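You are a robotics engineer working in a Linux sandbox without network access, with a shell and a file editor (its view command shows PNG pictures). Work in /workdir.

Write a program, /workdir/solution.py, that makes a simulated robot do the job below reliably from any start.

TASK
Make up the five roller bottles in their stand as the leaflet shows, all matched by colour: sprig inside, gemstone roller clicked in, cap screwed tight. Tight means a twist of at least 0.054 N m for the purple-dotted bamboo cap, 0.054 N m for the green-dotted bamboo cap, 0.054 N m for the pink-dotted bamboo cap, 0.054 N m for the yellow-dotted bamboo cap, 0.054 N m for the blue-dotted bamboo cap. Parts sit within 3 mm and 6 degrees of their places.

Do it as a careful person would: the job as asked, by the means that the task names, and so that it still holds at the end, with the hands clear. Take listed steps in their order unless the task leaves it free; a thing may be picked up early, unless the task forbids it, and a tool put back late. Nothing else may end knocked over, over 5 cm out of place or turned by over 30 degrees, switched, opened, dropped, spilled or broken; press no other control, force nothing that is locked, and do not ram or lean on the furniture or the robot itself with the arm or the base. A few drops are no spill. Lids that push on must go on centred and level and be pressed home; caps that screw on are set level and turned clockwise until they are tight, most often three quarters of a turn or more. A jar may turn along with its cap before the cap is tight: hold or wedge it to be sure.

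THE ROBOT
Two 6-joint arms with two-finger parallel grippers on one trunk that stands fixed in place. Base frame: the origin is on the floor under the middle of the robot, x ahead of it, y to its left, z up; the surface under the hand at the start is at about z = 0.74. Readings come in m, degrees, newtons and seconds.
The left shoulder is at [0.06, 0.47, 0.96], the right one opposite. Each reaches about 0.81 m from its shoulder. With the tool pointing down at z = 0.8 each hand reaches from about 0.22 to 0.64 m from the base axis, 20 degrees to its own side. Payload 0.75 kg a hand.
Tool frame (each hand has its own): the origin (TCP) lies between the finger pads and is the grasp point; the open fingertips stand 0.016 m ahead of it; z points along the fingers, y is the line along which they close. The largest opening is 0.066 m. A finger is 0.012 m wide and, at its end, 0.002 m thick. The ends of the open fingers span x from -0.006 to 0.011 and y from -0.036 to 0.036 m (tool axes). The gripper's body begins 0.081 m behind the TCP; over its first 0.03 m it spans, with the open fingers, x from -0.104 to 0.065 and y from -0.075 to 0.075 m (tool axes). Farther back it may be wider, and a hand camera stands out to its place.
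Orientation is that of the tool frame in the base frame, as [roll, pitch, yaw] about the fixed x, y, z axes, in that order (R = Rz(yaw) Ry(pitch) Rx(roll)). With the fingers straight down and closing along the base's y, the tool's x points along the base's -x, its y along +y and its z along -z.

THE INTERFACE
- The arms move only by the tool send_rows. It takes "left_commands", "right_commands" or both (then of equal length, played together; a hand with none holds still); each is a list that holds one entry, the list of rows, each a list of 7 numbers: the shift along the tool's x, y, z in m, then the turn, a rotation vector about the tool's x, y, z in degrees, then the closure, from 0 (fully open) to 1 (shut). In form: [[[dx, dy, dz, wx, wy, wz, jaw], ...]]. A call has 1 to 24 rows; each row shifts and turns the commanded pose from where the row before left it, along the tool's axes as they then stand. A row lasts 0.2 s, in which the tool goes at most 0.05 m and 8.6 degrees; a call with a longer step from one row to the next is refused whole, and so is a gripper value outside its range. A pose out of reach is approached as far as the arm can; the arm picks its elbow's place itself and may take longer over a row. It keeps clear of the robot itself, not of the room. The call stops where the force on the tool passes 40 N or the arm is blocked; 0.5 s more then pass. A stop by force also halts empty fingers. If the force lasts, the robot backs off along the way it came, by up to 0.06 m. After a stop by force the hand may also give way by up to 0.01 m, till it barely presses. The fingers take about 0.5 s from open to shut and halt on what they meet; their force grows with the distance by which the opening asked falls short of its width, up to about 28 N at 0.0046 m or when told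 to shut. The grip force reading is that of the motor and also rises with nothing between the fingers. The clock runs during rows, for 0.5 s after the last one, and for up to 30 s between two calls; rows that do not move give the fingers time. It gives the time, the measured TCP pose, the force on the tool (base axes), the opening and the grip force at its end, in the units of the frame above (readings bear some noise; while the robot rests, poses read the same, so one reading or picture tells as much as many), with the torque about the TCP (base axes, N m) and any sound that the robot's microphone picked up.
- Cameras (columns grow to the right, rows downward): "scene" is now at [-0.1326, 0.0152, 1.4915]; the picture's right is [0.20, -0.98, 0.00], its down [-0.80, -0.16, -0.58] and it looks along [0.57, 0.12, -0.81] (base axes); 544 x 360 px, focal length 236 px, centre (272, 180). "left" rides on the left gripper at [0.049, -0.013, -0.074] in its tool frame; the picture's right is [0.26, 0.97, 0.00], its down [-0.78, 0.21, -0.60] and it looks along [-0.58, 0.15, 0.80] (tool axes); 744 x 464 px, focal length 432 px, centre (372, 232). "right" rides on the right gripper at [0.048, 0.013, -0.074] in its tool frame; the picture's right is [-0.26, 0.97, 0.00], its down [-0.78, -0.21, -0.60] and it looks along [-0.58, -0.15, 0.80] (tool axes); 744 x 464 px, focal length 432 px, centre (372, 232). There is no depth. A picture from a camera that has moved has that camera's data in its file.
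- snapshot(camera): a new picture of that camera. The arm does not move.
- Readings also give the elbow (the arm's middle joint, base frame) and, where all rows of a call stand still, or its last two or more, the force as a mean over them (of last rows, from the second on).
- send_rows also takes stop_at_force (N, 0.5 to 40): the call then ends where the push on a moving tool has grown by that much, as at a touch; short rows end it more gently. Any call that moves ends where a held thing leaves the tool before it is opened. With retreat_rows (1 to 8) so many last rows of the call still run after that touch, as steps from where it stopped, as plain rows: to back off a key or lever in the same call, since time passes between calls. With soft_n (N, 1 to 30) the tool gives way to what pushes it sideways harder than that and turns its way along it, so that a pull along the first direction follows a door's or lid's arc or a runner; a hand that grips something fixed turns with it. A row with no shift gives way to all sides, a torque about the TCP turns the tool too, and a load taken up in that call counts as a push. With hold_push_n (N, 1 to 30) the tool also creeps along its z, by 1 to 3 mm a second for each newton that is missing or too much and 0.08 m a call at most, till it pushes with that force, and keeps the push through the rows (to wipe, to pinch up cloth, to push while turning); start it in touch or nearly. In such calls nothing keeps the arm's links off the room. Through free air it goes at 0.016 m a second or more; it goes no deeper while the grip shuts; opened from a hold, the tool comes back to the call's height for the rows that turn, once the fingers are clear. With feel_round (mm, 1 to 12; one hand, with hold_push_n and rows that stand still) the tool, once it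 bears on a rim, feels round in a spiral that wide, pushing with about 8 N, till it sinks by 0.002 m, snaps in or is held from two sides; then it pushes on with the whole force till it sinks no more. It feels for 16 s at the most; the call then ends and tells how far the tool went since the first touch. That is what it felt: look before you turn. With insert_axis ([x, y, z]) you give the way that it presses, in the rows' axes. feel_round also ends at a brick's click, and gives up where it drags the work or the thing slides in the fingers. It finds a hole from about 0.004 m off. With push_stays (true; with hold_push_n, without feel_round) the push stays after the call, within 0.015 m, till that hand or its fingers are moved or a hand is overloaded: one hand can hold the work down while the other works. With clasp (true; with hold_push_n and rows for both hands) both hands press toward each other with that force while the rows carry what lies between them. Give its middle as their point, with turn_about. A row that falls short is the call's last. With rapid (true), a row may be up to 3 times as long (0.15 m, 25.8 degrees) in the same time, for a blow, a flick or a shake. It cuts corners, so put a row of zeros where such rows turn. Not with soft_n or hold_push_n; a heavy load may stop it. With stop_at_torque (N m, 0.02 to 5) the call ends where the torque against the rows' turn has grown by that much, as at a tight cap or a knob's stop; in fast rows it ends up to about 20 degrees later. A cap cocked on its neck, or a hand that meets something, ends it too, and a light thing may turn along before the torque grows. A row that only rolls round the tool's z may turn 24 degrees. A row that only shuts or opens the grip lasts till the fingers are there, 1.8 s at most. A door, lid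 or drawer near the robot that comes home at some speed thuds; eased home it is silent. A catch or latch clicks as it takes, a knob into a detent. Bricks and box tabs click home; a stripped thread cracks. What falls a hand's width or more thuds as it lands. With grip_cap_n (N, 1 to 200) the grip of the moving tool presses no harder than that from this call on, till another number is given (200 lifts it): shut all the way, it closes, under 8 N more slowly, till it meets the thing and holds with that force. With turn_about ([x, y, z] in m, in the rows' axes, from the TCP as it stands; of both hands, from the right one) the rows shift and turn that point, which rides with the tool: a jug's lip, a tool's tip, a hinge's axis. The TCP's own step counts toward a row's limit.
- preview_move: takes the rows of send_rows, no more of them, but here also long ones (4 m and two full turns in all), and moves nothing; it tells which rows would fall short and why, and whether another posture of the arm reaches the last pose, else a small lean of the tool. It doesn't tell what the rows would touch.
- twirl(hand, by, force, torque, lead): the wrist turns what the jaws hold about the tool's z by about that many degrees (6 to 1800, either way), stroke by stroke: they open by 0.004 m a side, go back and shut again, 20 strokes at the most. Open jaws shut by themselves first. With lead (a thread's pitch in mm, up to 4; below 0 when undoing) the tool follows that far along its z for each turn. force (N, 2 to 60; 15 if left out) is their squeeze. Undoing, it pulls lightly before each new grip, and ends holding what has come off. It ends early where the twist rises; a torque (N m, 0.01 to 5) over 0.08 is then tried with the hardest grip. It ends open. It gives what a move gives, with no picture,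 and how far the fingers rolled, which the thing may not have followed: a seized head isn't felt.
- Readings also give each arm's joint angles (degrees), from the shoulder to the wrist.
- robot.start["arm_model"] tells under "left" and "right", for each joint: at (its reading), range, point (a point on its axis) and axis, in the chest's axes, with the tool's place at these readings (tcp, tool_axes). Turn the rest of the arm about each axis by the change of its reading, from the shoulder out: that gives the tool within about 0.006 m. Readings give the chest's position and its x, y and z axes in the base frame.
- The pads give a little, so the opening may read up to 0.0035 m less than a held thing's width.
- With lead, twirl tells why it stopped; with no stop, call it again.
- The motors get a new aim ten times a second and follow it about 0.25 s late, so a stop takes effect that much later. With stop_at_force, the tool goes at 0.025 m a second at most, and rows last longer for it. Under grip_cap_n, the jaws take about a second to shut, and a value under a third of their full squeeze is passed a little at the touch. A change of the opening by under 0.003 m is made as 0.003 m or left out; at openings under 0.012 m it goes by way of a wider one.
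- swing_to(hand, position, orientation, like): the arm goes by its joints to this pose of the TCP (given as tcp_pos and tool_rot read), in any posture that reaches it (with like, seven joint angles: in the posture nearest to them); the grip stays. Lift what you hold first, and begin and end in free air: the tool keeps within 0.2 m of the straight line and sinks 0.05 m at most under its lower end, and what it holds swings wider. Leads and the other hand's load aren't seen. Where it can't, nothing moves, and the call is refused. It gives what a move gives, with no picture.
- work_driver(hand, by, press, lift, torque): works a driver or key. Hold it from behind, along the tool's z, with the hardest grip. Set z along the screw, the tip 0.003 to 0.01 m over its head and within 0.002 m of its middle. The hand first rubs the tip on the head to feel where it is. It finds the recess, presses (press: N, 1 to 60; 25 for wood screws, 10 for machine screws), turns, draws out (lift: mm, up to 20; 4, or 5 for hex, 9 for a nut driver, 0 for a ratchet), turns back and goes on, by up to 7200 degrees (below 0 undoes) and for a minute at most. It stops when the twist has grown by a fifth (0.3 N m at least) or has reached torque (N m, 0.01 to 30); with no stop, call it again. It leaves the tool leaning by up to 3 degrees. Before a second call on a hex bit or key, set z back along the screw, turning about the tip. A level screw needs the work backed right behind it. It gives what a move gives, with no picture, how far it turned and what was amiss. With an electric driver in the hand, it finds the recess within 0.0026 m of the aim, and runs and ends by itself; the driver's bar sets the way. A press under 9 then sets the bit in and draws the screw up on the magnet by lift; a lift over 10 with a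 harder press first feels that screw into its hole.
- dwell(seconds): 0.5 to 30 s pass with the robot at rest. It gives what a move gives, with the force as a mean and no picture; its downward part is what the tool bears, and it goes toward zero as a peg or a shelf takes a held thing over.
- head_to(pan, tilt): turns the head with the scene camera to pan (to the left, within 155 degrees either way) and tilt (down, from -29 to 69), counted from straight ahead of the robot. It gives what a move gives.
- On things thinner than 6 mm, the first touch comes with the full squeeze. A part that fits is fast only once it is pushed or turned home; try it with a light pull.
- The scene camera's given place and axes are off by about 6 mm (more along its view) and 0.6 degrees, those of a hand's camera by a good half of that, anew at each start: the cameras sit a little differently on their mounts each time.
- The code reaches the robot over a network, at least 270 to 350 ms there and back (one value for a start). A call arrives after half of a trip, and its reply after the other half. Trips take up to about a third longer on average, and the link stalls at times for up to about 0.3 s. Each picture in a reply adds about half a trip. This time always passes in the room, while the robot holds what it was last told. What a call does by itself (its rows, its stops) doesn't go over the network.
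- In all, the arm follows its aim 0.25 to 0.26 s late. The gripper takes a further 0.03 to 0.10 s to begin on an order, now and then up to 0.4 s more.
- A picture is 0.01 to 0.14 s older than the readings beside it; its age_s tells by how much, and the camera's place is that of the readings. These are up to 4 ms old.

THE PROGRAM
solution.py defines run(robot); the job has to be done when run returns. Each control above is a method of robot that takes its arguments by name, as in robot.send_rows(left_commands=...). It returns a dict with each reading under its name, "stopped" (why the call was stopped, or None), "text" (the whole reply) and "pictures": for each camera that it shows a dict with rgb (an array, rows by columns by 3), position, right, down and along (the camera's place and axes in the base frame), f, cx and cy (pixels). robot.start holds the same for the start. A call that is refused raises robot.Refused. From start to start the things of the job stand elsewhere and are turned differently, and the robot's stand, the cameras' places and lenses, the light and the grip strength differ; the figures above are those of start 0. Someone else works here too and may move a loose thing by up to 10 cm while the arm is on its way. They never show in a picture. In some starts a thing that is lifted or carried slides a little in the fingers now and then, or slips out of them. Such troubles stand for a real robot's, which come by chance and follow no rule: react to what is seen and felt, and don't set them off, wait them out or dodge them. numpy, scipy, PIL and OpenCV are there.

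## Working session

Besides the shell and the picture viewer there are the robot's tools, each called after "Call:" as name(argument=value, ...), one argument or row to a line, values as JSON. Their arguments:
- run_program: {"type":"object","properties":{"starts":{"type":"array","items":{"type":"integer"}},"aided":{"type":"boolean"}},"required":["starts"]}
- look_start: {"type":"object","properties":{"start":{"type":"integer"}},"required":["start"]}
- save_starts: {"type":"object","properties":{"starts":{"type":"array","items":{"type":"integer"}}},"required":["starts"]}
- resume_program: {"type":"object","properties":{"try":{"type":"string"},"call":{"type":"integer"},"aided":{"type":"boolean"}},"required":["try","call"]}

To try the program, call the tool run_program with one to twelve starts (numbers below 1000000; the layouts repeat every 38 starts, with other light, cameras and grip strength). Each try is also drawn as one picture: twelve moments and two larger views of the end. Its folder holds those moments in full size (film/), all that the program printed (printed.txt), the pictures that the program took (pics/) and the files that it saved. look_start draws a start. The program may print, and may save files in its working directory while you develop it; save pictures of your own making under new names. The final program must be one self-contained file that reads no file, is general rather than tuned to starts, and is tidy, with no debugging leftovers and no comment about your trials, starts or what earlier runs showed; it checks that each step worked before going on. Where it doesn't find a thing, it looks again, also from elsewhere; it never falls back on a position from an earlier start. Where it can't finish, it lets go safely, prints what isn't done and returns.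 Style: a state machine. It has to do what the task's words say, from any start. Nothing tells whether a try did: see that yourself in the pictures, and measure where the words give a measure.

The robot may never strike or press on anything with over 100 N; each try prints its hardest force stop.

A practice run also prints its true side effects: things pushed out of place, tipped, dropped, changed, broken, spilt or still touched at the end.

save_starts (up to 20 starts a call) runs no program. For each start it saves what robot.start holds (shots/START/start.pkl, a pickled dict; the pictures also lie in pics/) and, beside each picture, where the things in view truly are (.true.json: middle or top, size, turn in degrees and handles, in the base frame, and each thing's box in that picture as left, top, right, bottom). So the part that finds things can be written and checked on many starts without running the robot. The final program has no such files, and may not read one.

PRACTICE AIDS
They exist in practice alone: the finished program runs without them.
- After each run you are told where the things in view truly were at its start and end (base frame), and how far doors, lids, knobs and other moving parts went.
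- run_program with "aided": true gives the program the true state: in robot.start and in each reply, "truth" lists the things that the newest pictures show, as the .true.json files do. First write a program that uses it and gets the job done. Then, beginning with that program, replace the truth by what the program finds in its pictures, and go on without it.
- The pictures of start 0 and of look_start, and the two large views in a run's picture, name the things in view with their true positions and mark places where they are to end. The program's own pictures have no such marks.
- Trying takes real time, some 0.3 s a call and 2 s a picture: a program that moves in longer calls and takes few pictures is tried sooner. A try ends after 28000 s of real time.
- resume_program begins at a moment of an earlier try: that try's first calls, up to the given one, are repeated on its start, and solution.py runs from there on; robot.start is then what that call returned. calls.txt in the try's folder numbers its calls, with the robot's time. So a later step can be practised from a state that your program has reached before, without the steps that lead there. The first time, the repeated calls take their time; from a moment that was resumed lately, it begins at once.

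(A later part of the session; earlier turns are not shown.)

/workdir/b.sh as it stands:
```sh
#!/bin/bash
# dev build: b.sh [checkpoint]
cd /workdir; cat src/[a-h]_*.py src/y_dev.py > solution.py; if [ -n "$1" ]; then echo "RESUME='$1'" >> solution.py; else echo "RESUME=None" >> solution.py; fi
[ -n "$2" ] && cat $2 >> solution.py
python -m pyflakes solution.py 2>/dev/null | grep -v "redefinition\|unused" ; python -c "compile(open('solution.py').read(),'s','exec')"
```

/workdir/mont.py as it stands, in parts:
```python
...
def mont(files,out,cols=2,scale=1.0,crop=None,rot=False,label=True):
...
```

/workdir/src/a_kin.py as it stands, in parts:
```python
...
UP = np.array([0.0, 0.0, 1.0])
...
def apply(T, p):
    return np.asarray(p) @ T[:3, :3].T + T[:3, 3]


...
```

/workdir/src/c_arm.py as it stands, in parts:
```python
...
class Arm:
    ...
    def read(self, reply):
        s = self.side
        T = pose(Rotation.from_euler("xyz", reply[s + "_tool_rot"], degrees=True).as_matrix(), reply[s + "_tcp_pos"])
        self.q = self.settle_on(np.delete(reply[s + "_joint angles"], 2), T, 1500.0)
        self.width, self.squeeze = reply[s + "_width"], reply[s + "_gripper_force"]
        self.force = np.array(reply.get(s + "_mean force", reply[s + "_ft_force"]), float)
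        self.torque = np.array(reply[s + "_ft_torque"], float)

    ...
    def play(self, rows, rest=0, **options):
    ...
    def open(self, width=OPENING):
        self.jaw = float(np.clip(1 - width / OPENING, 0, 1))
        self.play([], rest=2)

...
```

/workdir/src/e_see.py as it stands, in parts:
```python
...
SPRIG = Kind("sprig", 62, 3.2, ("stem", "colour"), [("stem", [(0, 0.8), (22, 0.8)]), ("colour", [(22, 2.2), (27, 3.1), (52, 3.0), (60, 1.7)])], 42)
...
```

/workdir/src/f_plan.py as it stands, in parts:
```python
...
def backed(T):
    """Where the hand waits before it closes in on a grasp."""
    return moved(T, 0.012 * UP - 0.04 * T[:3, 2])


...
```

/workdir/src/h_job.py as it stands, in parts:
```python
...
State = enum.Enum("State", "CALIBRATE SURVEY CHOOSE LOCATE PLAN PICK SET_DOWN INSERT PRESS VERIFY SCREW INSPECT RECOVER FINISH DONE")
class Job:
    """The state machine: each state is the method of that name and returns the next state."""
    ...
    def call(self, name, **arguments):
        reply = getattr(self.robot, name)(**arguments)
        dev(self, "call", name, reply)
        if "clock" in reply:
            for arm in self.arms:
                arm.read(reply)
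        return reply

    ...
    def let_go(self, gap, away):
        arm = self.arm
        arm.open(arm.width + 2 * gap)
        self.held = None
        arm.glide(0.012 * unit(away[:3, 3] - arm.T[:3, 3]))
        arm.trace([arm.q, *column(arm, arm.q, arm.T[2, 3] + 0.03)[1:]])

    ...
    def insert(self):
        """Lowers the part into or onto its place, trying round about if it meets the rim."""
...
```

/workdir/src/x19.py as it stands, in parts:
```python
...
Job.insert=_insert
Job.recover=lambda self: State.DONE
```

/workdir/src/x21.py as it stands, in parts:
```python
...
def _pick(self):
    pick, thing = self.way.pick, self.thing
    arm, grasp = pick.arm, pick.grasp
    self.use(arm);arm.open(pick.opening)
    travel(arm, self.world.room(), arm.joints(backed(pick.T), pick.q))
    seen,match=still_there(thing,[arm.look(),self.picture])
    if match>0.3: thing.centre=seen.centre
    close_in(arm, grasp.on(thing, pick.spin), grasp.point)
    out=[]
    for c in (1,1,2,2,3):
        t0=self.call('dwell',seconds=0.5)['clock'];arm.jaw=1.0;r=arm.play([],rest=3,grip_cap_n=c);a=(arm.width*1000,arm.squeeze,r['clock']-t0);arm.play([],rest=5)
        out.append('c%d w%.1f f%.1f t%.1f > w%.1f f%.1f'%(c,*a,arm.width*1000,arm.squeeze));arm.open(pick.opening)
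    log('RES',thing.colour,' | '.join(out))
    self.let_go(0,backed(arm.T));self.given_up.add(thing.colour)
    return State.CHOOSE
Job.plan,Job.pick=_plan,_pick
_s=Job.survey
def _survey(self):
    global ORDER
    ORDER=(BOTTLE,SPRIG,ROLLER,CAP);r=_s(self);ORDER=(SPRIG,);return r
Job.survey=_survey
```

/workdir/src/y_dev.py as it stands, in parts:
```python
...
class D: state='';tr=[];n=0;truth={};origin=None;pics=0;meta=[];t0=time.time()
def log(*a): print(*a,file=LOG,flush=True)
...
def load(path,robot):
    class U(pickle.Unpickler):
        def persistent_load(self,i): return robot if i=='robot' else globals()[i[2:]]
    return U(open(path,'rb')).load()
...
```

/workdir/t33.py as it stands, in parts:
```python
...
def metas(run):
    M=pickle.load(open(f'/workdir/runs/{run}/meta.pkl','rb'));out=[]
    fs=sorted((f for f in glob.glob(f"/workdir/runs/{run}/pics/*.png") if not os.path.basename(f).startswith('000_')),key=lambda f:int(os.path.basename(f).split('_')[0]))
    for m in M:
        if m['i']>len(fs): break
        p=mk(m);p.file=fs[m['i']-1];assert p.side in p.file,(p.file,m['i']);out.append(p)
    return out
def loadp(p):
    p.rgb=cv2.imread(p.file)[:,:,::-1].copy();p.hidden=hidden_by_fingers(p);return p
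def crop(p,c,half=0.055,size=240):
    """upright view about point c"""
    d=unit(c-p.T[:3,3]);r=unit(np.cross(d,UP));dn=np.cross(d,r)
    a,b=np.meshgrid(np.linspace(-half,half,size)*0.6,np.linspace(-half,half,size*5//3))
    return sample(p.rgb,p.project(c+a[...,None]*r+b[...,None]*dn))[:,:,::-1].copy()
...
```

```bash
cd /workdir; grep -h "RES\|TROUBLE\|END" runs/034_start*/log.txt | cut -c1-250
```

```text
RES yellow c2/5.4 w6.0 f0.0 z0 w6.0 f0.0 | c2/5.0 w5.4 f0.5 z9 w5.4 f0.5 | c200/5.0 w5.0 f1.6 | c2/5.0 w5.2 f0.4
RES empty w4.6 f0.0
124  TROUBLE stopped in row 1 (left hand): the held thing left the tool; the commanded pose is now the measured one | w 5.0 [-74.2 208.6 68.2] [ 42.3  33.4  93.4 -17.1  70.2 141.6]
142  TROUBLE stopped in row 3 (left hand): the held thing left the tool; the commanded pose is now the measured one | w 10.4 [-75.3 171.7 62.7] [ 46.1  36.3  88.8 -17.3  70.2 140.6]
159  TROUBLE stopped in row 2 (left hand): the held thing left the tool; the commanded pose is now the measured one | w 5.6 [-75.0 135.9 62.3] [ 49.2  40.1  81.6 -17.   73.3 139. ]
181  TROUBLE stopped in row 3 (left hand): the held thing left the tool; the commanded pose is now the measured one | w 5.4 [-76.0 243.3 63.2] [ 38.5  30.7  99.5 -17.3  66.3 143.2]
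206  TROUBLE stopped in row 2 (left hand): the held thing left the tool; the commanded pose is now the measured one | w 5.2 [-72.2 207.3 64.7] [ 42.2  33.6  93.7 -17.2  68.7 142.2]
RES blue c2/5.4 w6.4 f2.1 z10 w6.4 f1.9 | c2/5.0 w4.6 f0.8 z7 w4.8 f1.9 | c200/5.0 w5.8 f0.0 | c2/5.0 w5.0 f0.8
RES empty w4.8 f0.0
263  TROUBLE stopped in row 1 (left hand): the held thing left the tool; the commanded pose is now the measured one | w 4.4 [-72.7 134.2 62.6] [ 49.1  41.   79.9 -16.8  74.6 138.5]
284  TROUBLE stopped in row 3 (left hand): the held thing left the tool; the commanded pose is now the measured one | w 6.0 [-71.6 243.9 63.9] [ 38.   31.1  98.6 -17.3  66.7 143.2]
RES pink c2/5.4 w6.2 f0.1 z0 w6.2 f0.2 | c2/5.0 w5.0 f1.4 z9 w5.2 f0.8 | c200/5.0 w4.8 f2.5 | c2/5.0 w4.8 f1.3
RES empty w3.8 f0.1
336  TROUBLE stopped in row 3 (left hand): the held thing left the tool; the commanded pose is now the measured one | w 4.4 [-73.3 132.8 73.9] [ 49.3  40.4  78.8 -16.8  76.9 138.3]
360  TROUBLE stopped in row 2 (left hand): the held thing left the tool; the commanded pose is now the measured one | w 6.0 [-71.6 243.5 62.3] [ 38.   31.   99.  -17.3  65.8 142.7]
384  TROUBLE stopped in row 3 (left hand): the held thing left the tool; the commanded pose is now the measured one | w 6.0 [-71.4 134.1 63.5] [ 49.1  41.1  79.6 -17.   74.9 138.8]
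408  TROUBLE stopped in row 3 (left hand): the held thing left the tool; the commanded pose is now the measured one | w 4.0 [-73.3 242.4 62.3] [ 38.3  30.9  99.3 -17.5  65.7 143.5]
436  TROUBLE stopped in row 3 (left hand): the held thing left the tool; the commanded pose is now the measured one | w 4.8 [-73.4 135.1 63.2] [ 49.2  40.7  80.5 -17.1  74.3 139.1]
460  TROUBLE stopped in row 3 (left hand): the held thing left the tool; the commanded pose is now the measured one | w 4.2 [-70.5 243.5 62.9] [ 37.8  31.2  98.5 -17.1  66.2 142.3]
487  TROUBLE stopped in row 3 (left hand): the held thing left the tool; the commanded pose is now the measured one | w 4.2 [-75.1 137.5 63.1] [ 49.1  40.3  81.2 -17.   74.1 139. ]
511  TROUBLE stopped in row 3 (left hand): the held thing left the tool; the commanded pose is now the measured one | w 4.2 [-70.8 239.0 63.1] [ 38.3  31.8  97.6 -17.   67.  142.4]
531  TROUBLE stopped in row 3 (left hand): the held thing left the tool; the commanded pose is now the measured one | w 5.2 [-73.9 135.8 64.2] [ 49.1  40.7  80.3 -16.9  74.8 138.7]
559  TROUBLE stopped in row 1 (left hand): the held thing left the tool; the commanded pose is now the measured one | w 4.2 [-71.7 235.9 72.5] [ 39.   31.6  96.1 -17.1  70.  142.5]
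580  TROUBLE stopped in row 3 (left hand): the held thing left the tool; the commanded pose is now the measured one | w 4.4 [-73.1 130.5 73.8] [ 49.4  40.7  78.2 -16.7  77.1 138.3]
601  TROUBLE stopped in row 3 (left hand): the held thing left the tool; the commanded pose is now the measured one | w 4.2 [-71.5 238.9 73.3] [ 38.5  31.3  96.4 -16.9  70.  142.3]
END 605 t=807
RES pink c2/5.4 w5.1 f0.2 z8 w5.5 f1.9 | c2/5.0 w5.9 f0.0 z0 w5.9 f0.0 | c200/5.0 w5.1 f2.0 | c2/5.0 w5.1 f0.5
RES empty w5.5 f0.0
122  TROUBLE stopped in row 3 (left hand): the held thing left the tool; the commanded pose is now the measured one | w 4.3 [-77.7 135.8 63.5] [  43.6   41.9   78.7   17.5   76.7 -136.3]
147  TROUBLE stopped in row 1 (left hand): the held thing left the tool; the commanded pose is now the measured one | w 5.5 [-75.3 281.0 63.4] [ 49.   24.9 110.9 -27.8  59.6 135.2]
175  TROUBLE stopped in row 3 (left hand): the held thing left the tool; the commanded pose is now the measured one | w 4.3 [-74.1 245.7 61.1] [  29.7   28.1  105.5   22.2   61.2 -135. ]
RES blue c2/5.4 w5.1 f1.1 z8 w5.1 f2.0 | c2/5.0 w4.7 f31.5 z0 w5.5 f0.1 | c200/5.0 w5.5 f0.1 | c2/5.0 w5.1 f0.6
RES empty w4.3 f0.0
232  TROUBLE stopped in row 3 (left hand): the held thing left the tool; the commanded pose is now the measured one | w 4.7 [-70.5 134.2 62.2] [  43.2   42.8   77.    17.3   77.  -135.7]
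RES yellow c2/5.4 w6.2 f0.1 z0 w6.2 f0.0 | c2/5.0 w5.9 f0.0 z0 w5.9 f0.1 | c200/5.0 w5.9 f0.1 | c2/5.0 w4.7 f0.7
RES empty w5.9 f0.1
299  TROUBLE stopped in row 3 (left hand): the held thing left the tool; the commanded pose is now the measured one | w 3.9 [-74.9 245.6 61.9] [ 51.2  30.  101.8 -23.2  66.  141.4]
327  TROUBLE stopped in row 3 (left hand): the held thing left the tool; the commanded pose is now the measured one | w 6.2 [-74.9 139.4 61.8] [  43.    41.8   79.2   17.6   76.1 -137.6]
347  TROUBLE stopped in row 3 (left hand): the held thing left the tool; the commanded pose is now the measured one | w 10.5 [-74.4 245.1 63.3] [ 51.1  30.2 101.  -22.9  66.9 141.1]
375  TROUBLE stopped in row 3 (left hand): the held thing left the tool; the commanded pose is now the measured one | w 4.3 [-70.1 139.0 62.3] [  42.7   42.6   77.5   17.3   77.3 -136.9]
404  TROUBLE stopped in row 3 (left hand): the held thing left the tool; the commanded pose is now the measured one | w 4.7 [-75.3 246.1 62.7] [ 51.2  29.5 102.3 -23.4  65.5 141.4]
430  TROUBLE stopped in row 3 (left hand): the held thing left the tool; the commanded pose is now the measured one | w 4.3 [-73.3 137.3 62.9] [  43.    42.5   77.7   17.5   77.4 -136.3]
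456  TROUBLE stopped in row 2 (left hand): the held thing left the tool; the commanded pose is now the measured one | w 5.5 [-77.3 244.8 63.3] [  29.8   27.9  105.4   22.4   62.1 -134.7]
482  TROUBLE stopped in row 3 (left hand): the held thing left the tool; the commanded pose is now the measured one | w 5.5 [-69.9 137.7 63.3] [  42.7   42.3   77.7   17.4   76.9 -136.8]
507  TROUBLE stopped in row 3 (left hand): the held thing left the tool; the commanded pose is now the measured one | w 5.1 [-70.2 247.8 63.5] [  28.9   28.4  104.5   22.3   62.6 -135.3]
526  TROUBLE stopped in row 3 (left hand): the held thing left the tool; the commanded pose is now the measured one | w 4.3 [-70.2 138.1 62.3] [  42.6   42.    78.6   17.8   76.  -137.4]
550  TROUBLE stopped in row 3 (left hand): the held thing left the tool; the commanded pose is now the measured one | w 4.3 [-70.9 247.0 62.9] [  29.4   28.4  104.4   21.7   62.5 -134.4]
573  TROUBLE stopped in row 3 (left hand): the held thing left the tool; the commanded pose is now the measured one | w 4.3 [-71.1 138.6 61.9] [  42.6   42.4   78.1   17.8   76.8 -137.4]
597  TROUBLE stopped in row 3 (left hand): the held thing left the tool; the commanded pose is now the measured one | w 10.5 [-75.2 246.9 63.8] [  29.6   27.9  105.3   21.9   62.3 -134.6]
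END 601 t=795
```

```bash
cd /workdir; python - <<'EOF'
s=open('src/x21.py').read()
a=s.index("    for c in (1,1,2,2,3):");b=s.index("def _survey")
s=s[:a]+'''    def go(rows,**k):
        t0=D.clock;r=self.call('send_rows',**{arm.side+'_commands':[rows]},**k);D.clock=r['clock'];return '%.1f:%.1f/%.0f'%(r['clock']-t0,arm.width*1000,arm.squeeze)
    D.clock=0
    Z=lambda w:[0.0]*6+[1-w/66]
    for c,w0 in ((3,16),(3,24),(9,24)):
        for rep in range(2):
            out=[]
            for n in range(1,9):
                go([Z(w0)]*2);out.append(go([[0,0,0,0,0,0.02*(-1)**i,1.0] for i in range(n)],grip_cap_n=c))
            log('RES prof',c,w0,' '.join(out))
    for c in (2,3.5,5):
        for w0 in (16,12.5,10):
            out=[]
            for n in range(12):
                go([Z(w0)]*2);out.append(go([Z(0)],grip_cap_n=c))
            log('RES stat',c,w0,' '.join(out))
    arm.open(0.016)
    return State.DONE
Job.plan,Job.pick=_plan,_pick
_s=Job.survey
'''+s[b:].replace("ORDER=(SPRIG,);return r","ORDER=(SPRIG,);self.given_up={'pink','yellow','blue','green'};return r")+"\nJob.recover=lambda self: State.DONE\n"
open('src/x23.py','w').write(s)
EOF
./b.sh "" src/x23.py
```

```text
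(no output)
```

Call:
run_program(
  starts=[5],
  aided=true,
)

```text
start 5: the program ran to its end; ended at 689 s after 392 calls; force stops 1, the hardest at 127 N; side effects: rb ball0 on the floor; rb cap0 on the floor; rb cap1 on the floor; rb cap2 on the floor; rb ball3 on the floor; rb cap3 on the floor; picture: runs/035_start5/film.png
truly, at the start (base frame, m): lavender roller bottle middle [0.528, 0.321, 0.793], turned -93.0 degrees; lavender sprig middle [0.4, 0.279, 0.78], turned -90.0 degrees; rosemary roller bottle middle [0.611, 0.305, 0.793], turned -12.0 degrees; rosemary sprig middle [0.4, 0.171, 0.78], turned -90.0 degrees; heather roller bottle middle [0.608, 0.176, 0.793], turned 22.0 degrees; heather sprig middle [0.4, 0.243, 0.78], turned -90.0 degrees; goldenrod roller bottle middle [0.465, 0.199, 0.793], turned -110.0 degrees; goldenrod sprig middle [0.4, 0.315, 0.78], turned -90.0 degrees; cornflower roller bottle middle [0.611, 0.228, 0.793], turned -162.0 degrees; cornflower sprig middle [0.4, 0.207, 0.78], turned -90.0 degrees; amethyst roller ball middle [0.447, -0.184, 0.756], turned 169.0 degrees; purple-dotted bamboo cap middle [0.612, -0.123, 0.76], turned -113.0 degrees; jade roller ball middle [0.405, -0.325, 0.747], turned -70.0 degrees; green-dotted bamboo cap middle [0.585, -0.231, 0.761], turned -56.0 degrees; rose quartz roller ball middle [0.529, 0.188, 0.756], turned 77.0 degrees; pink-dotted bamboo cap middle [0.455, -0.232, 0.761], turned 95.0 degrees
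truly, at the end (base frame, m): lavender roller bottle middle [0.471, 0.249, 0.76], turned -48.0 degrees; lavender sprig middle [0.245, 0.353, 0.78], turned -67.0 degrees; rosemary roller bottle middle [0.428, 0.21, 0.774], turned -92.0 degrees; heather roller bottle middle [0.656, -0.138, 0.752], turned -178.0 degrees; goldenrod sprig middle [0.249, 0.393, 0.78], turned -110.0 degrees; amethyst roller ball middle [0.829, -1.175, 0.007], turned 32.0 degrees; green-dotted bamboo cap middle [1.031, -1.23, 0.012], turned 2.0 degrees; citrine roller ball middle [0.975, -1.314, 0.007], turned -67.0 degrees; blue-dotted bamboo cap middle [0.272, -0.317, 0.752], turned 166.0 degrees; candle cup middle [0.58, 0.495, 0.766], turned -90.0 degrees; candle cup middle [0.66, 0.495, 0.766], turned -90.0 degrees; drip dish middle [0.58, 0.57, 0.756], turned -90.0 degrees; roller bottle stand middle [0.437, 0.076, 0.763], turned -87.0 degrees; blue work board middle [0.341, 0.115, 0.753], turned -87.0 degrees; drip dish middle [0.665, 0.57, 0.756], turned -90.0 degrees; cream candle middle [0.57, 0.648, 0.799], turned -90.0 degrees
```

```bash
cd /workdir; grep -h "RES\|TROUBLE\|END" runs/035_start*/log.txt | cut -c1-250
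```

```text
RES prof 3 16 2.1:6.0/5 2.4:6.2/5 2.0:6.0/4 2.2:6.2/4 2.4:5.6/6 2.7:6.0/4 2.8:6.0/4 3.0:6.0/4
RES prof 3 16 2.2:5.6/6 2.3:6.0/4 2.5:6.0/4 2.2:6.0/4 2.9:6.0/5 3.2:6.0/4 2.8:6.0/5 3.0:6.0/4
RES prof 3 24 2.0:5.2/27 2.9:5.8/5 2.4:6.2/2 2.8:5.6/5 2.8:6.2/2 3.2:5.8/4 3.2:6.2/2 3.7:5.8/5
RES prof 3 24 2.0:6.4/2 2.9:5.8/5 2.4:6.2/2 2.1:29.6/0 2.9:0.0/0 3.2:0.0/6 3.2:0.0/0 3.6:0.0/6
RES prof 9 24 2.0:0.4/0 2.4:0.0/26 2.4:0.0/0 2.6:0.2/0 2.9:0.0/26 3.0:0.0/25 3.2:0.2/0 3.6:0.0/21
RES prof 9 24 2.0:0.2/0 2.4:0.6/0 2.4:0.0/0 2.7:0.4/0 3.0:0.0/26 3.0:0.0/0 3.4:0.0/26 3.4:0.2/0
RES stat 2 16 1.6:0.6/0 1.7:0.0/25 1.6:0.0/0 1.6:0.0/0 1.8:0.0/0 1.6:0.0/0 1.7:0.4/0 1.6:0.0/26 1.6:0.0/0 1.7:0.0/0 1.6:0.0/0 1.6:0.0/0
RES stat 2 12.5 1.2:0.6/0 1.5:0.0/25 1.4:0.0/0 1.4:0.0/0 1.3:0.0/0 1.2:0.2/0 1.3:0.0/26 1.2:0.0/0 1.4:0.4/0 1.4:0.0/26 1.2:0.0/0 1.5:0.0/0
RES stat 2 10 1.2:0.0/17 1.2:0.0/17 1.4:0.0/19 1.4:0.0/19 1.4:0.0/19 1.4:0.0/19 1.2:0.0/17 1.4:0.0/19 1.2:0.0/18 1.4:0.0/20 1.2:0.0/18 1.5:0.0/19
RES stat 3.5 16 1.6:0.0/0 1.6:0.0/0 1.7:0.0/19 1.6:0.0/0 1.6:0.0/0 1.6:0.0/0 1.6:0.0/0 1.6:0.2/0 1.6:0.0/26 1.6:0.0/0 1.8:0.0/0 1.6:0.0/0
RES stat 3.5 12.5 1.5:0.0/0 1.2:0.6/0 1.4:0.0/26 1.3:0.0/0 1.2:0.6/0 1.2:0.0/25 1.4:0.0/0 1.4:0.4/0 1.2:0.0/27 1.2:0.2/0 1.4:0.0/26 1.2:0.0/0
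RES stat 3.5 10 1.4:0.0/18 1.2:0.0/18 1.2:0.0/19 1.2:0.0/19 1.4:0.0/19 1.2:0.0/19 1.2:0.0/18 1.2:0.0/19 1.2:0.0/19 1.4:0.0/19 1.2:0.0/19 1.2:0.0/19
RES stat 5 16 1.7:0.0/0 1.6:0.0/0 1.6:0.0/0 1.7:0.0/0 1.6:0.4/0 1.6:0.0/26 1.6:0.0/0 1.7:0.0/0 1.6:0.0/0 1.6:0.0/0 1.6:0.4/0 1.6:0.0/26
RES stat 5 12.5 1.4:0.0/0 1.4:0.2/0 1.5:0.0/25 1.2:0.2/0 1.4:0.0/26 1.4:0.8/0 1.4:0.0/14 1.4:0.2/0 1.4:0.0/26 1.2:0.2/0 1.4:0.0/26 1.4:0.0/0
RES stat 5 10 1.3:0.0/19 1.2:0.0/19 1.2:0.0/17 1.2:0.0/19 1.4:0.0/20 1.4:0.0/19 1.5:0.0/19 1.4:0.0/20 1.4:0.0/19 1.4:0.0/19 1.2:0.0/14 1.4:0.0/20
END 392 t=419
```

```bash
cd /workdir; grep -n "STOP\|TEXT" runs/035_start5/log.txt | cut -c1-260 | head -5; grep -n -i -B3 -A2 "force on the tool\|stopped" runs/035_start5/calls.txt | cut -c1-330 | head -20; cat runs/035_start5/printed.txt | head
```

```text
46:135  STOP stopped in row 1 (left hand): the force on the tool passed its limit at 127 N (the reading
58:136  TEXT heard: thud, thud, thud, thud
59:136  TEXT stops so far: 1, the hardest at 127 N
67:137  TEXT stops so far: 1, the hardest at 127 N
68:138  TEXT stops so far: 1, the hardest at 127 N
```

View /workdir/runs/035_start5/film.png

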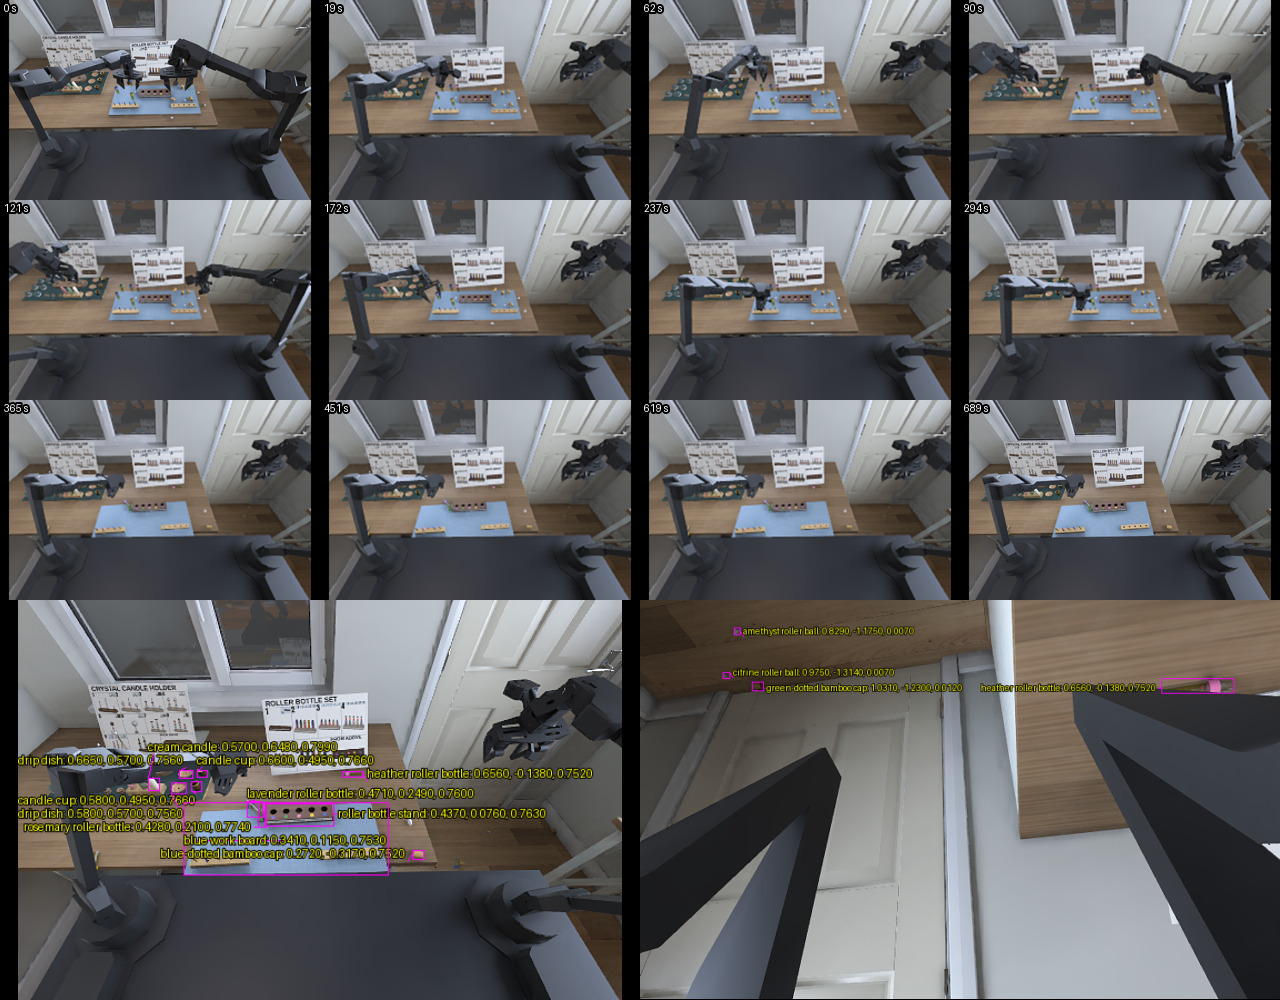

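```bash
cd /workdir; sed -n 40,58p runs/035_start5/log.txt | cut -c1-200; sed -n 132,139p runs/035_start5/calls.txt | cut -c1-400
```

```text
135  MOVED amethyst roller ball since 134 [-28.0 -219.0 7.0] -> [73.0 -531.0 -121.0] 148
135  MOVED purple-dotted bamboo cap since 134 [137.0 -157.0 11.0] -> [518.0 -1039.0 203.0] 71
135  MOVED green-dotted bamboo cap since 134 [109.0 -266.0 12.0] -> [389.0 -969.0 -95.0] 101
135  MOVED pink-dotted bamboo cap since 134 [-20.0 -267.0 12.0] -> [179.0 -729.0 -449.0] 91
135  MOVED yellow-dotted bamboo cap since 134 [95.0 -220.0 15.0] -> [57.0 -567.0 -164.0] 152
135  MOVED blue-dotted bamboo cap since 134 [-23.0 -135.0 12.0] -> [14.0 -402.0 12.0] 120
135  STOP stopped in row 1 (left hand): the force on the tool passed its limit at 127 N (the reading
136  MOVED rosemary roller bottle since 135 [-43.0 155.0 40.0] -> [-47.0 175.0 25.0] 113
136  MOVED heather roller bottle since 135 [202.0 -157.0 23.0] -> [181.0 -173.0 3.0] 90
136  MOVED goldenrod roller bottle since 135 [-69.0 253.0 12.0] -> [-127.0 410.0 9.0] 83
136  MOVED cornflower roller bottle since 135 [35.0 -188.0 24.0] -> [122.0 -870.0 -734.0] 98
136  MOVED amethyst roller ball since 135 [73.0 -531.0 -121.0] -> [355.0 -1209.0 -741.0] 95
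136  MOVED purple-dotted bamboo cap since 135 [518.0 -1039.0 203.0] -> [372.0 -1517.0 -737.0] 89
136  MOVED green-dotted bamboo cap since 135 [389.0 -969.0 -95.0] -> [453.0 -1263.0 -736.0] 87
136  MOVED pink-dotted bamboo cap since 135 [179.0 -729.0 -449.0] -> [112.0 -764.0 -737.0] 90
136  MOVED citrine roller ball since 135 [53.0 -338.0 -2.0] -> [425.0 -1108.0 -729.0] 158
136  MOVED yellow-dotted bamboo cap since 135 [57.0 -567.0 -164.0] -> [128.0 -912.0 -730.0] 121
136  MOVED blue-dotted bamboo cap since 135 [14.0 -402.0 12.0] -> [-143.0 -366.0 3.0] 90
136  TEXT heard: thud, thud, thud, thud
132 291.9 s send_rows
133 294.3 s send_rows
134 295.7 s send_rows
135 297.8 s send_rows
136 299.0 s send_rows
137 301.9 s send_rows
138 303.3 s send_rows
139 306.5 s send_rows
```

```bash
cd /workdir; grep -n "MOVED" runs/035_start5/log.txt | head -12 | cut -c1-150; grep -h "MOVED.*\(board\|stand\)" runs/0*/log.txt | cut -c1-140 | head; grep -l "MOVED.*board" runs/0*/log.txt; python - <<'EOF'
import pickle,glob,numpy as np,sys
sys.path.insert(0,'/workdir')
for f in sorted(glob.glob('/workdir/runs/031_*/meta.pkl')):
    M=pickle.load(open(f,'rb'));o=[];last=None
    for m in M:
        t=m['truth'].get('blue work board')
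        if t:
            v=(tuple(np.round((np.array(t['centre'])-m['origin'])[:2]*1000).astype(int).tolist()),t['yaw']+90)
            if v!=last: o.append('%d:%s %d'%(m['n'],v[0],v[1]))
            last=v
    print(f[18:-9],len(o),' '.join(o[:9]))
EOF
```

```text
34:135  MOVED lavender roller bottle since 134 [52.0 286.0 44.0] -> [-4.0 214.0 11.0] 91
35:135  MOVED rosemary roller bottle since 134 [135.0 270.0 44.0] -> [-43.0 155.0 40.0] 90
36:135  MOVED heather roller bottle since 134 [132.0 141.0 44.0] -> [202.0 -157.0 23.0] 102
37:135  MOVED goldenrod roller bottle since 134 [-11.0 164.0 44.0] -> [-69.0 253.0 12.0] 90
38:135  MOVED goldenrod sprig since 134 [-76.0 280.0 31.0] -> [-226.0 358.0 31.0] 7
39:135  MOVED cornflower roller bottle since 134 [135.0 193.0 44.0] -> [35.0 -188.0 24.0] 72
40:135  MOVED amethyst roller ball since 134 [-28.0 -219.0 7.0] -> [73.0 -531.0 -121.0] 148
41:135  MOVED purple-dotted bamboo cap since 134 [137.0 -157.0 11.0] -> [518.0 -1039.0 203.0] 71
42:135  MOVED green-dotted bamboo cap since 134 [109.0 -266.0 12.0] -> [389.0 -969.0 -95.0] 101
43:135  MOVED pink-dotted bamboo cap since 134 [-20.0 -267.0 12.0] -> [179.0 -729.0 -449.0] 91
44:135  MOVED yellow-dotted bamboo cap since 134 [95.0 -220.0 15.0] -> [57.0 -567.0 -164.0] 152
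45:135  MOVED blue-dotted bamboo cap since 134 [-23.0 -135.0 12.0] -> [14.0 -402.0 12.0] 120
1553  MOVED roller bottle stand since 1552 [37.0 4.0 14.0] -> [39.0 44.0 14.0] 0
2258  MOVED roller bottle stand since 2257 [39.0 42.0 14.0] -> [42.0 57.0 14.0] 0
start0 1 11:(0, 0) 0
start10 1 11:(0, 0) 0
start2 1 167:(0, 0) 0
start3 1 68:(0, 0) 0
start4 1 11:(0, 0) 0
start5 2 15:(0, 0) 0 2112:(0, 1) 0
start6 1 15:(0, 0) 0
start7 2 11:(0, 0) 0 1983:(0, 1) 0
start8 1 11:(0, 0) 0
start9 1 11:(0, 0) 0
```

```bash
cd /workdir; cat mont.py | head -20; cat > t37.py <<'EOF'
from t33 import *
ims=[]
for p in metas('031_start5'):
    if p.thing and p.thing[0]=='sprig' and p.state=='PICK' and p.n<500 and (p.thing[1] in('pink','blue')):
        loadp(p);c=p.thing[2]+0.012*UP
        if p.held is not None: c=apply(p.tool,p.held[0])+0.012*UP
        im=crop(p,c,0.03,180);cv2.putText(im,'%d %s w%.1f'%(p.n,p.thing[1],p.width*1000),(3,14),0,.5,(0,255,255));ims.append(im)
mont(ims,'v/a.png',6)
EOF
python t37.py
```

```text
import sys,cv2,numpy as np,glob
def mont(files,out,cols=2,scale=1.0,crop=None,rot=False,label=True):
    ims=[]
    for f in files:
        i=cv2.imread(f) if isinstance(f,str) else f
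        if crop: i=i[crop[1]:crop[3],crop[0]:crop[2]]
        if rot: i=i[::-1,::-1]
        i=cv2.resize(i,None,fx=scale,fy=scale,interpolation=cv2.INTER_CUBIC if scale>=1 else cv2.INTER_AREA)
        if label and isinstance(f,str): cv2.putText(i,f.split('/')[-1][:-4],(3,14),0,0.5,(0,255,255),1)
        ims.append(i)
    h=max(i.shape[0] for i in ims);w=max(i.shape[1] for i in ims)
    ims=[cv2.copyMakeBorder(i,0,h-i.shape[0],0,w-i.shape[1],0) for i in ims]
    while len(ims)%cols: ims.append(np.zeros_like(ims[0]))
    cv2.imwrite(out,np.vstack([np.hstack(ims[k:k+cols]) for k in range(0,len(ims),cols)]))
if __name__=='__main__':
    # mont.py run cols scale crop ids...
    run=sorted(glob.glob(f'runs/{sys.argv[1]}*'))[-1];cols=int(sys.argv[2]);sc=float(sys.argv[3])
    crop=None if sys.argv[4]=='-' else [int(x) for x in sys.argv[4].split(',')]
    fs=[]
    for a in sys.argv[5:]:
```

View /workdir/v/a.png

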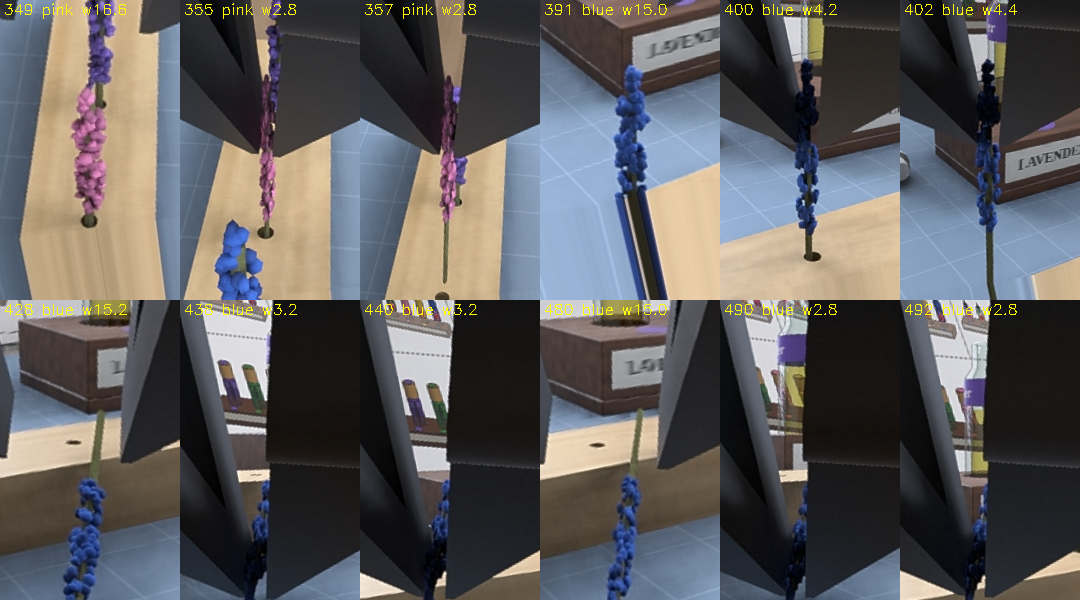

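```bash
cd /workdir; python - <<'EOF'
s=open('src/x21.py').read()
a=s.index("    for c in (1,1,2,2,3):");b=s.index("    log('RES'")
s=s[:a]+'''    for w0 in (16,16,16,10.5,10.5,10.5):
        arm.open(w0/1000);arm.jaw=1-5.6/66;arm.play([],rest=2,grip_cap_n=200);out.append('%.1f/%.1f'%(arm.width*1000,arm.squeeze))
    arm.open(0.016)
'''+s[b:]
s=s.replace("    self.let_go(0,backed(arm.T));",'''    self.let_go(0,backed(arm.T))
    if len(self.given_up)==2:
        for w0 in (16,12.5,10.5,9):
            out=[]
            for i in range(10): arm.open(w0/1000);a=arm.width;arm.open(0.0056);out.append('%.1f>%.1f'%(a*1000,arm.width*1000))
            log('RES empty',w0,' '.join(out))
    ''').replace("ORDER=(SPRIG,);return r","ORDER=(SPRIG,);self.given_up={'green'};return r")+"\nJob.recover=lambda self: State.DONE\nJob.finish=lambda self: State.DONE\n"
open('src/x24.py','w').write(s)
EOF
./b.sh "" src/x24.py
```

```text
(no output)
```

Call:
run_program(
  starts=[5,6],
  aided=true,
)

```text
start 5: the program ran to its end; ended at 230 s after 110 calls; force stops 0; side effects: rb sprig3 broken; rb sprig2 is still touched; picture: runs/036_start5/film.png
truly, at the start (base frame, m): lavender roller bottle middle [0.528, 0.321, 0.793], turned -93.0 degrees; lavender sprig middle [0.4, 0.279, 0.78], turned -90.0 degrees; rosemary roller bottle middle [0.611, 0.305, 0.793], turned -12.0 degrees; rosemary sprig middle [0.4, 0.171, 0.78], turned -90.0 degrees; heather roller bottle middle [0.608, 0.176, 0.793], turned 22.0 degrees; heather sprig middle [0.4, 0.243, 0.78], turned -90.0 degrees; goldenrod roller bottle middle [0.465, 0.199, 0.793], turned -110.0 degrees; goldenrod sprig middle [0.4, 0.315, 0.78], turned -90.0 degrees; cornflower roller bottle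 middle [0.611, 0.228, 0.793], turned -162.0 degrees; cornflower sprig middle [0.4, 0.207, 0.78], turned -90.0 degrees; amethyst roller ball middle [0.447, -0.184, 0.756], turned 169.0 degrees; purple-dotted bamboo cap middle [0.612, -0.123, 0.76], turned -113.0 degrees; jade roller ball middle [0.405, -0.325, 0.747], turned -70.0 degrees; green-dotted bamboo cap middle [0.585, -0.231, 0.761], turned -56.0 degrees; rose quartz roller ball middle [0.529, 0.188, 0.756], turned 77.0 degrees; pink-dotted bamboo cap middle [0.455, -0.232, 0.761], turned 95.0 degrees
truly, at the end (base frame, m): lavender roller bottle middle [0.528, 0.321, 0.793], turned -93.0 degrees; lavender sprig middle [0.4, 0.279, 0.78], turned -90.0 degrees; heather roller bottle middle [0.608, 0.176, 0.793], turned 22.0 degrees; heather sprig middle [0.4, 0.243, 0.78], turned -90.0 degrees; goldenrod sprig middle [0.398, 0.314, 0.78], turned -96.0 degrees; purple-dotted bamboo cap middle [0.612, -0.123, 0.76], turned -113.0 degrees; green-dotted bamboo cap middle [0.585, -0.231, 0.761], turned -56.0 degrees; pink-dotted bamboo cap middle [0.455, -0.232, 0.761], turned 95.0 degrees; citrine roller ball middle [0.528, -0.303, 0.747], turned -136.0 degrees; yellow-dotted bamboo cap middle [0.57, -0.185, 0.764], turned -90.0 degrees; blue-dotted bamboo cap middle [0.452, -0.1, 0.761], turned 137.0 degrees; blue work board middle [0.475, 0.035, 0.753], turned -90.0 degrees; roller bottle stand middle [0.515, 0.035, 0.763], turned -90.0 degrees; candle cup middle [0.58, 0.495, 0.766], turned -90.0 degrees; candle cup middle [0.74, 0.495, 0.766], turned -90.0 degrees; roller bottle leaflet middle [0.779, 0.006, 0.873], turned -84.0 degrees
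pick (pink sprig): stopped in row 1 (left hand): the held thing left the tool; the commanded pose is now the measured one

start 6: the program ran to its end; ended at 1338 s after 733 calls; force stops 0; side effects: rb sprig3 broken; rb sprig4 broken; picture: runs/036_start6/film.png
truly, at the start (base frame, m): lavender roller bottle middle [0.385, 0.274, 0.793], turned -144.0 degrees; lavender sprig middle [0.35, 0.229, 0.78], turned -90.0 degrees; rosemary roller bottle middle [0.496, 0.287, 0.793], turned 131.0 degrees; rosemary sprig middle [0.35, 0.121, 0.78], turned -90.0 degrees; heather roller bottle middle [0.546, 0.135, 0.793], turned -1.0 degrees; heather sprig middle [0.35, 0.193, 0.78], turned -90.0 degrees; goldenrod roller bottle middle [0.455, 0.156, 0.793], turned 101.0 degrees; goldenrod sprig middle [0.35, 0.265, 0.78], turned -90.0 degrees; cornflower roller bottle middle [0.52, 0.205, 0.793], turned -66.0 degrees; cornflower sprig middle [0.35, 0.157, 0.78], turned -90.0 degrees; amethyst roller ball middle [0.344, 0.081, 0.756], turned -124.0 degrees; purple-dotted bamboo cap middle [0.522, -0.19, 0.76], turned -13.0 degrees; jade roller ball middle [0.473, -0.323, 0.756], turned 149.0 degrees; green-dotted bamboo cap middle [0.604, -0.361, 0.752], turned 159.0 degrees; rose quartz roller ball middle [0.409, -0.038, 0.756], turned -162.0 degrees; pink-dotted bamboo cap middle [0.419, -0.288, 0.761], turned -33.0 degrees
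truly, at the end (base frame, m): lavender roller bottle middle [0.385, 0.274, 0.793], turned -144.0 degrees; lavender sprig middle [0.349, 0.229, 0.78], turned -82.0 degrees; rosemary sprig middle [0.35, 0.121, 0.78], turned -90.0 degrees; heather sprig middle [0.352, 0.194, 0.78], turned -97.0 degrees; cornflower sprig middle [0.352, 0.159, 0.78], turned -98.0 degrees; amethyst roller ball middle [0.344, 0.081, 0.756], turned -124.0 degrees; purple-dotted bamboo cap middle [0.522, -0.191, 0.761], turned -13.0 degrees; green-dotted bamboo cap middle [0.604, -0.361, 0.752], turned 159.0 degrees; pink-dotted bamboo cap middle [0.419, -0.288, 0.761], turned -33.0 degrees; yellow-dotted bamboo cap middle [0.54, -0.28, 0.761], turned 174.0 degrees; blue-dotted bamboo cap middle [0.462, -0.265, 0.761], turned 69.0 degrees; blue work board middle [0.425, -0.015, 0.753], turned -90.0 degrees; roller bottle stand middle [0.465, -0.015, 0.763], turned -90.0 degrees; candle cup middle [0.53, 0.445, 0.766], turned -90.0 degrees; roller bottle leaflet middle [0.696, 0.049, 0.873], turned -93.0 degrees; candle cup middle [0.61, 0.445, 0.766], turned -90.0 degrees
```

```bash
cd /workdir; grep -h "RES\|TROUBLE\|END" runs/036_start*/log.txt | cut -c1-150
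```

```text
RES yellow 6.2/0.5 | 5.2/1.6 | 5.2/1.8 | 5.8/0.1 | 5.8/0.1 | 5.6/0.2
110  TROUBLE stopped in row 1 (left hand): the held thing left the tool; the commanded pose is now the measured one | w 5.6 [-75.5 208.3 62.3] [ 42.4 
END 110 t=156
RES pink 5.9/3.2 | 6.6/0.0 | 5.5/1.7 | 5.9/1.5 | 5.9/1.0 | 5.9/0.9
RES yellow 6.2/1.5 | 5.9/0.4 | 5.9/0.9 | 5.9/0.4 | 5.1/1.5 | 5.1/1.6
RES empty 16 16.4>6.2 16.4>4.7 15.6>5.5 16.4>4.7 15.6>5.5 16.4>5.1 16.0>5.9 15.6>5.5 16.4>4.7 16.0>5.5
RES empty 12.5 12.5>5.1 12.1>6.6 12.5>5.1 12.1>5.9 12.9>5.9 12.9>5.9 12.9>5.5 12.5>5.5 12.5>6.6 12.5>5.1
RES empty 10.5 10.1>6.2 10.5>4.7 10.5>5.5 10.5>5.1 10.9>5.9 10.9>5.9 10.9>5.9 10.9>5.5 10.5>5.5 10.1>6.6
RES empty 9 9.0>6.2 8.2>4.7 9.4>6.6 9.0>5.9 9.7>6.2 9.0>5.5 9.0>6.2 8.6>5.1 8.2>6.2 8.6>5.1
RES blue 5.9/3.4 | 6.2/0.0 | 6.6/0.1 | 5.5/0.9 | 5.5/0.8 | 5.5/1.3
RES pink 6.6/0.0 | 5.5/1.7 | 5.5/1.8 | 5.5/1.8 | 5.5/1.7 | 5.5/1.0
RES yellow 5.5/1.7 | 6.6/0.1 | 5.5/1.2 | 5.5/0.7 | 5.5/0.3 | 5.5/0.5
RES empty 16 16.4>4.7 16.0>5.9 15.6>5.5 16.4>4.7 16.0>5.5 15.6>5.1 16.0>6.2 16.4>6.2 16.4>4.7 15.6>5.1
RES empty 12.5 12.1>6.2 12.5>5.1 12.9>5.9 12.9>5.5 12.5>5.1 12.1>6.2 12.1>6.6 12.5>5.1 12.1>5.9 12.9>5.9
RES empty 10.5 10.9>5.9 10.9>5.9 10.5>5.5 10.5>4.7 10.5>5.5 10.5>5.1 10.9>5.9 10.9>5.9 10.9>5.5 10.5>5.1
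RES empty 9 8.2>6.6 9.0>5.9 9.7>5.5 9.0>6.2 8.2>5.5 8.6>5.5 8.6>5.1 8.2>4.7 9.4>6.6 9.0>6.2
RES purple 4.3/27.4 | 5.9/4.0 | 6.2/1.7 | 6.2/1.5 | 5.9/4.0 | 5.9/4.2
RES pink 5.9/0.5 | 5.5/1.1 | 5.5/1.0 | 5.5/1.3 | 5.5/1.5 | 5.5/0.9
RES yellow 5.5/1.2 | 5.5/1.6 | 5.5/2.0 | 5.9/0.9 | 5.9/1.1 | 5.5/0.5
RES empty 16 15.6>5.1 16.0>6.2 16.4>6.2 16.4>5.1 16.0>5.9 15.6>5.5 16.4>5.1 16.0>5.9 15.6>5.5 16.4>4.7
RES empty 12.5 12.9>5.9 12.9>5.5 12.5>4.7 12.9>5.5 12.5>5.1 12.9>5.9 12.9>5.9 12.9>5.5 12.5>5.1 12.9>5.9
RES empty 10.5 10.9>5.5 10.5>5.1 10.1>6.2 10.1>6.6 10.5>5.1 10.1>6.2 10.5>5.1 10.1>6.2 10.1>6.2 10.1>6.2
RES empty 9 8.6>5.1 10.1>4.7 9.4>5.1 9.7>5.9 9.4>4.7 9.4>4.7 9.4>4.7 9.4>5.1 8.2>6.2 9.0>5.5
RES purple 6.2/3.6 | 4.3/27.0 | 5.9/4.1 | 5.9/4.3 | 5.9/3.9 | 6.2/0.2
RES blue 6.2/0.1 | 5.1/1.2 | 6.2/0.0 | 5.5/2.2 | 5.5/0.9 | 5.5/1.8
END 733 t=855
```

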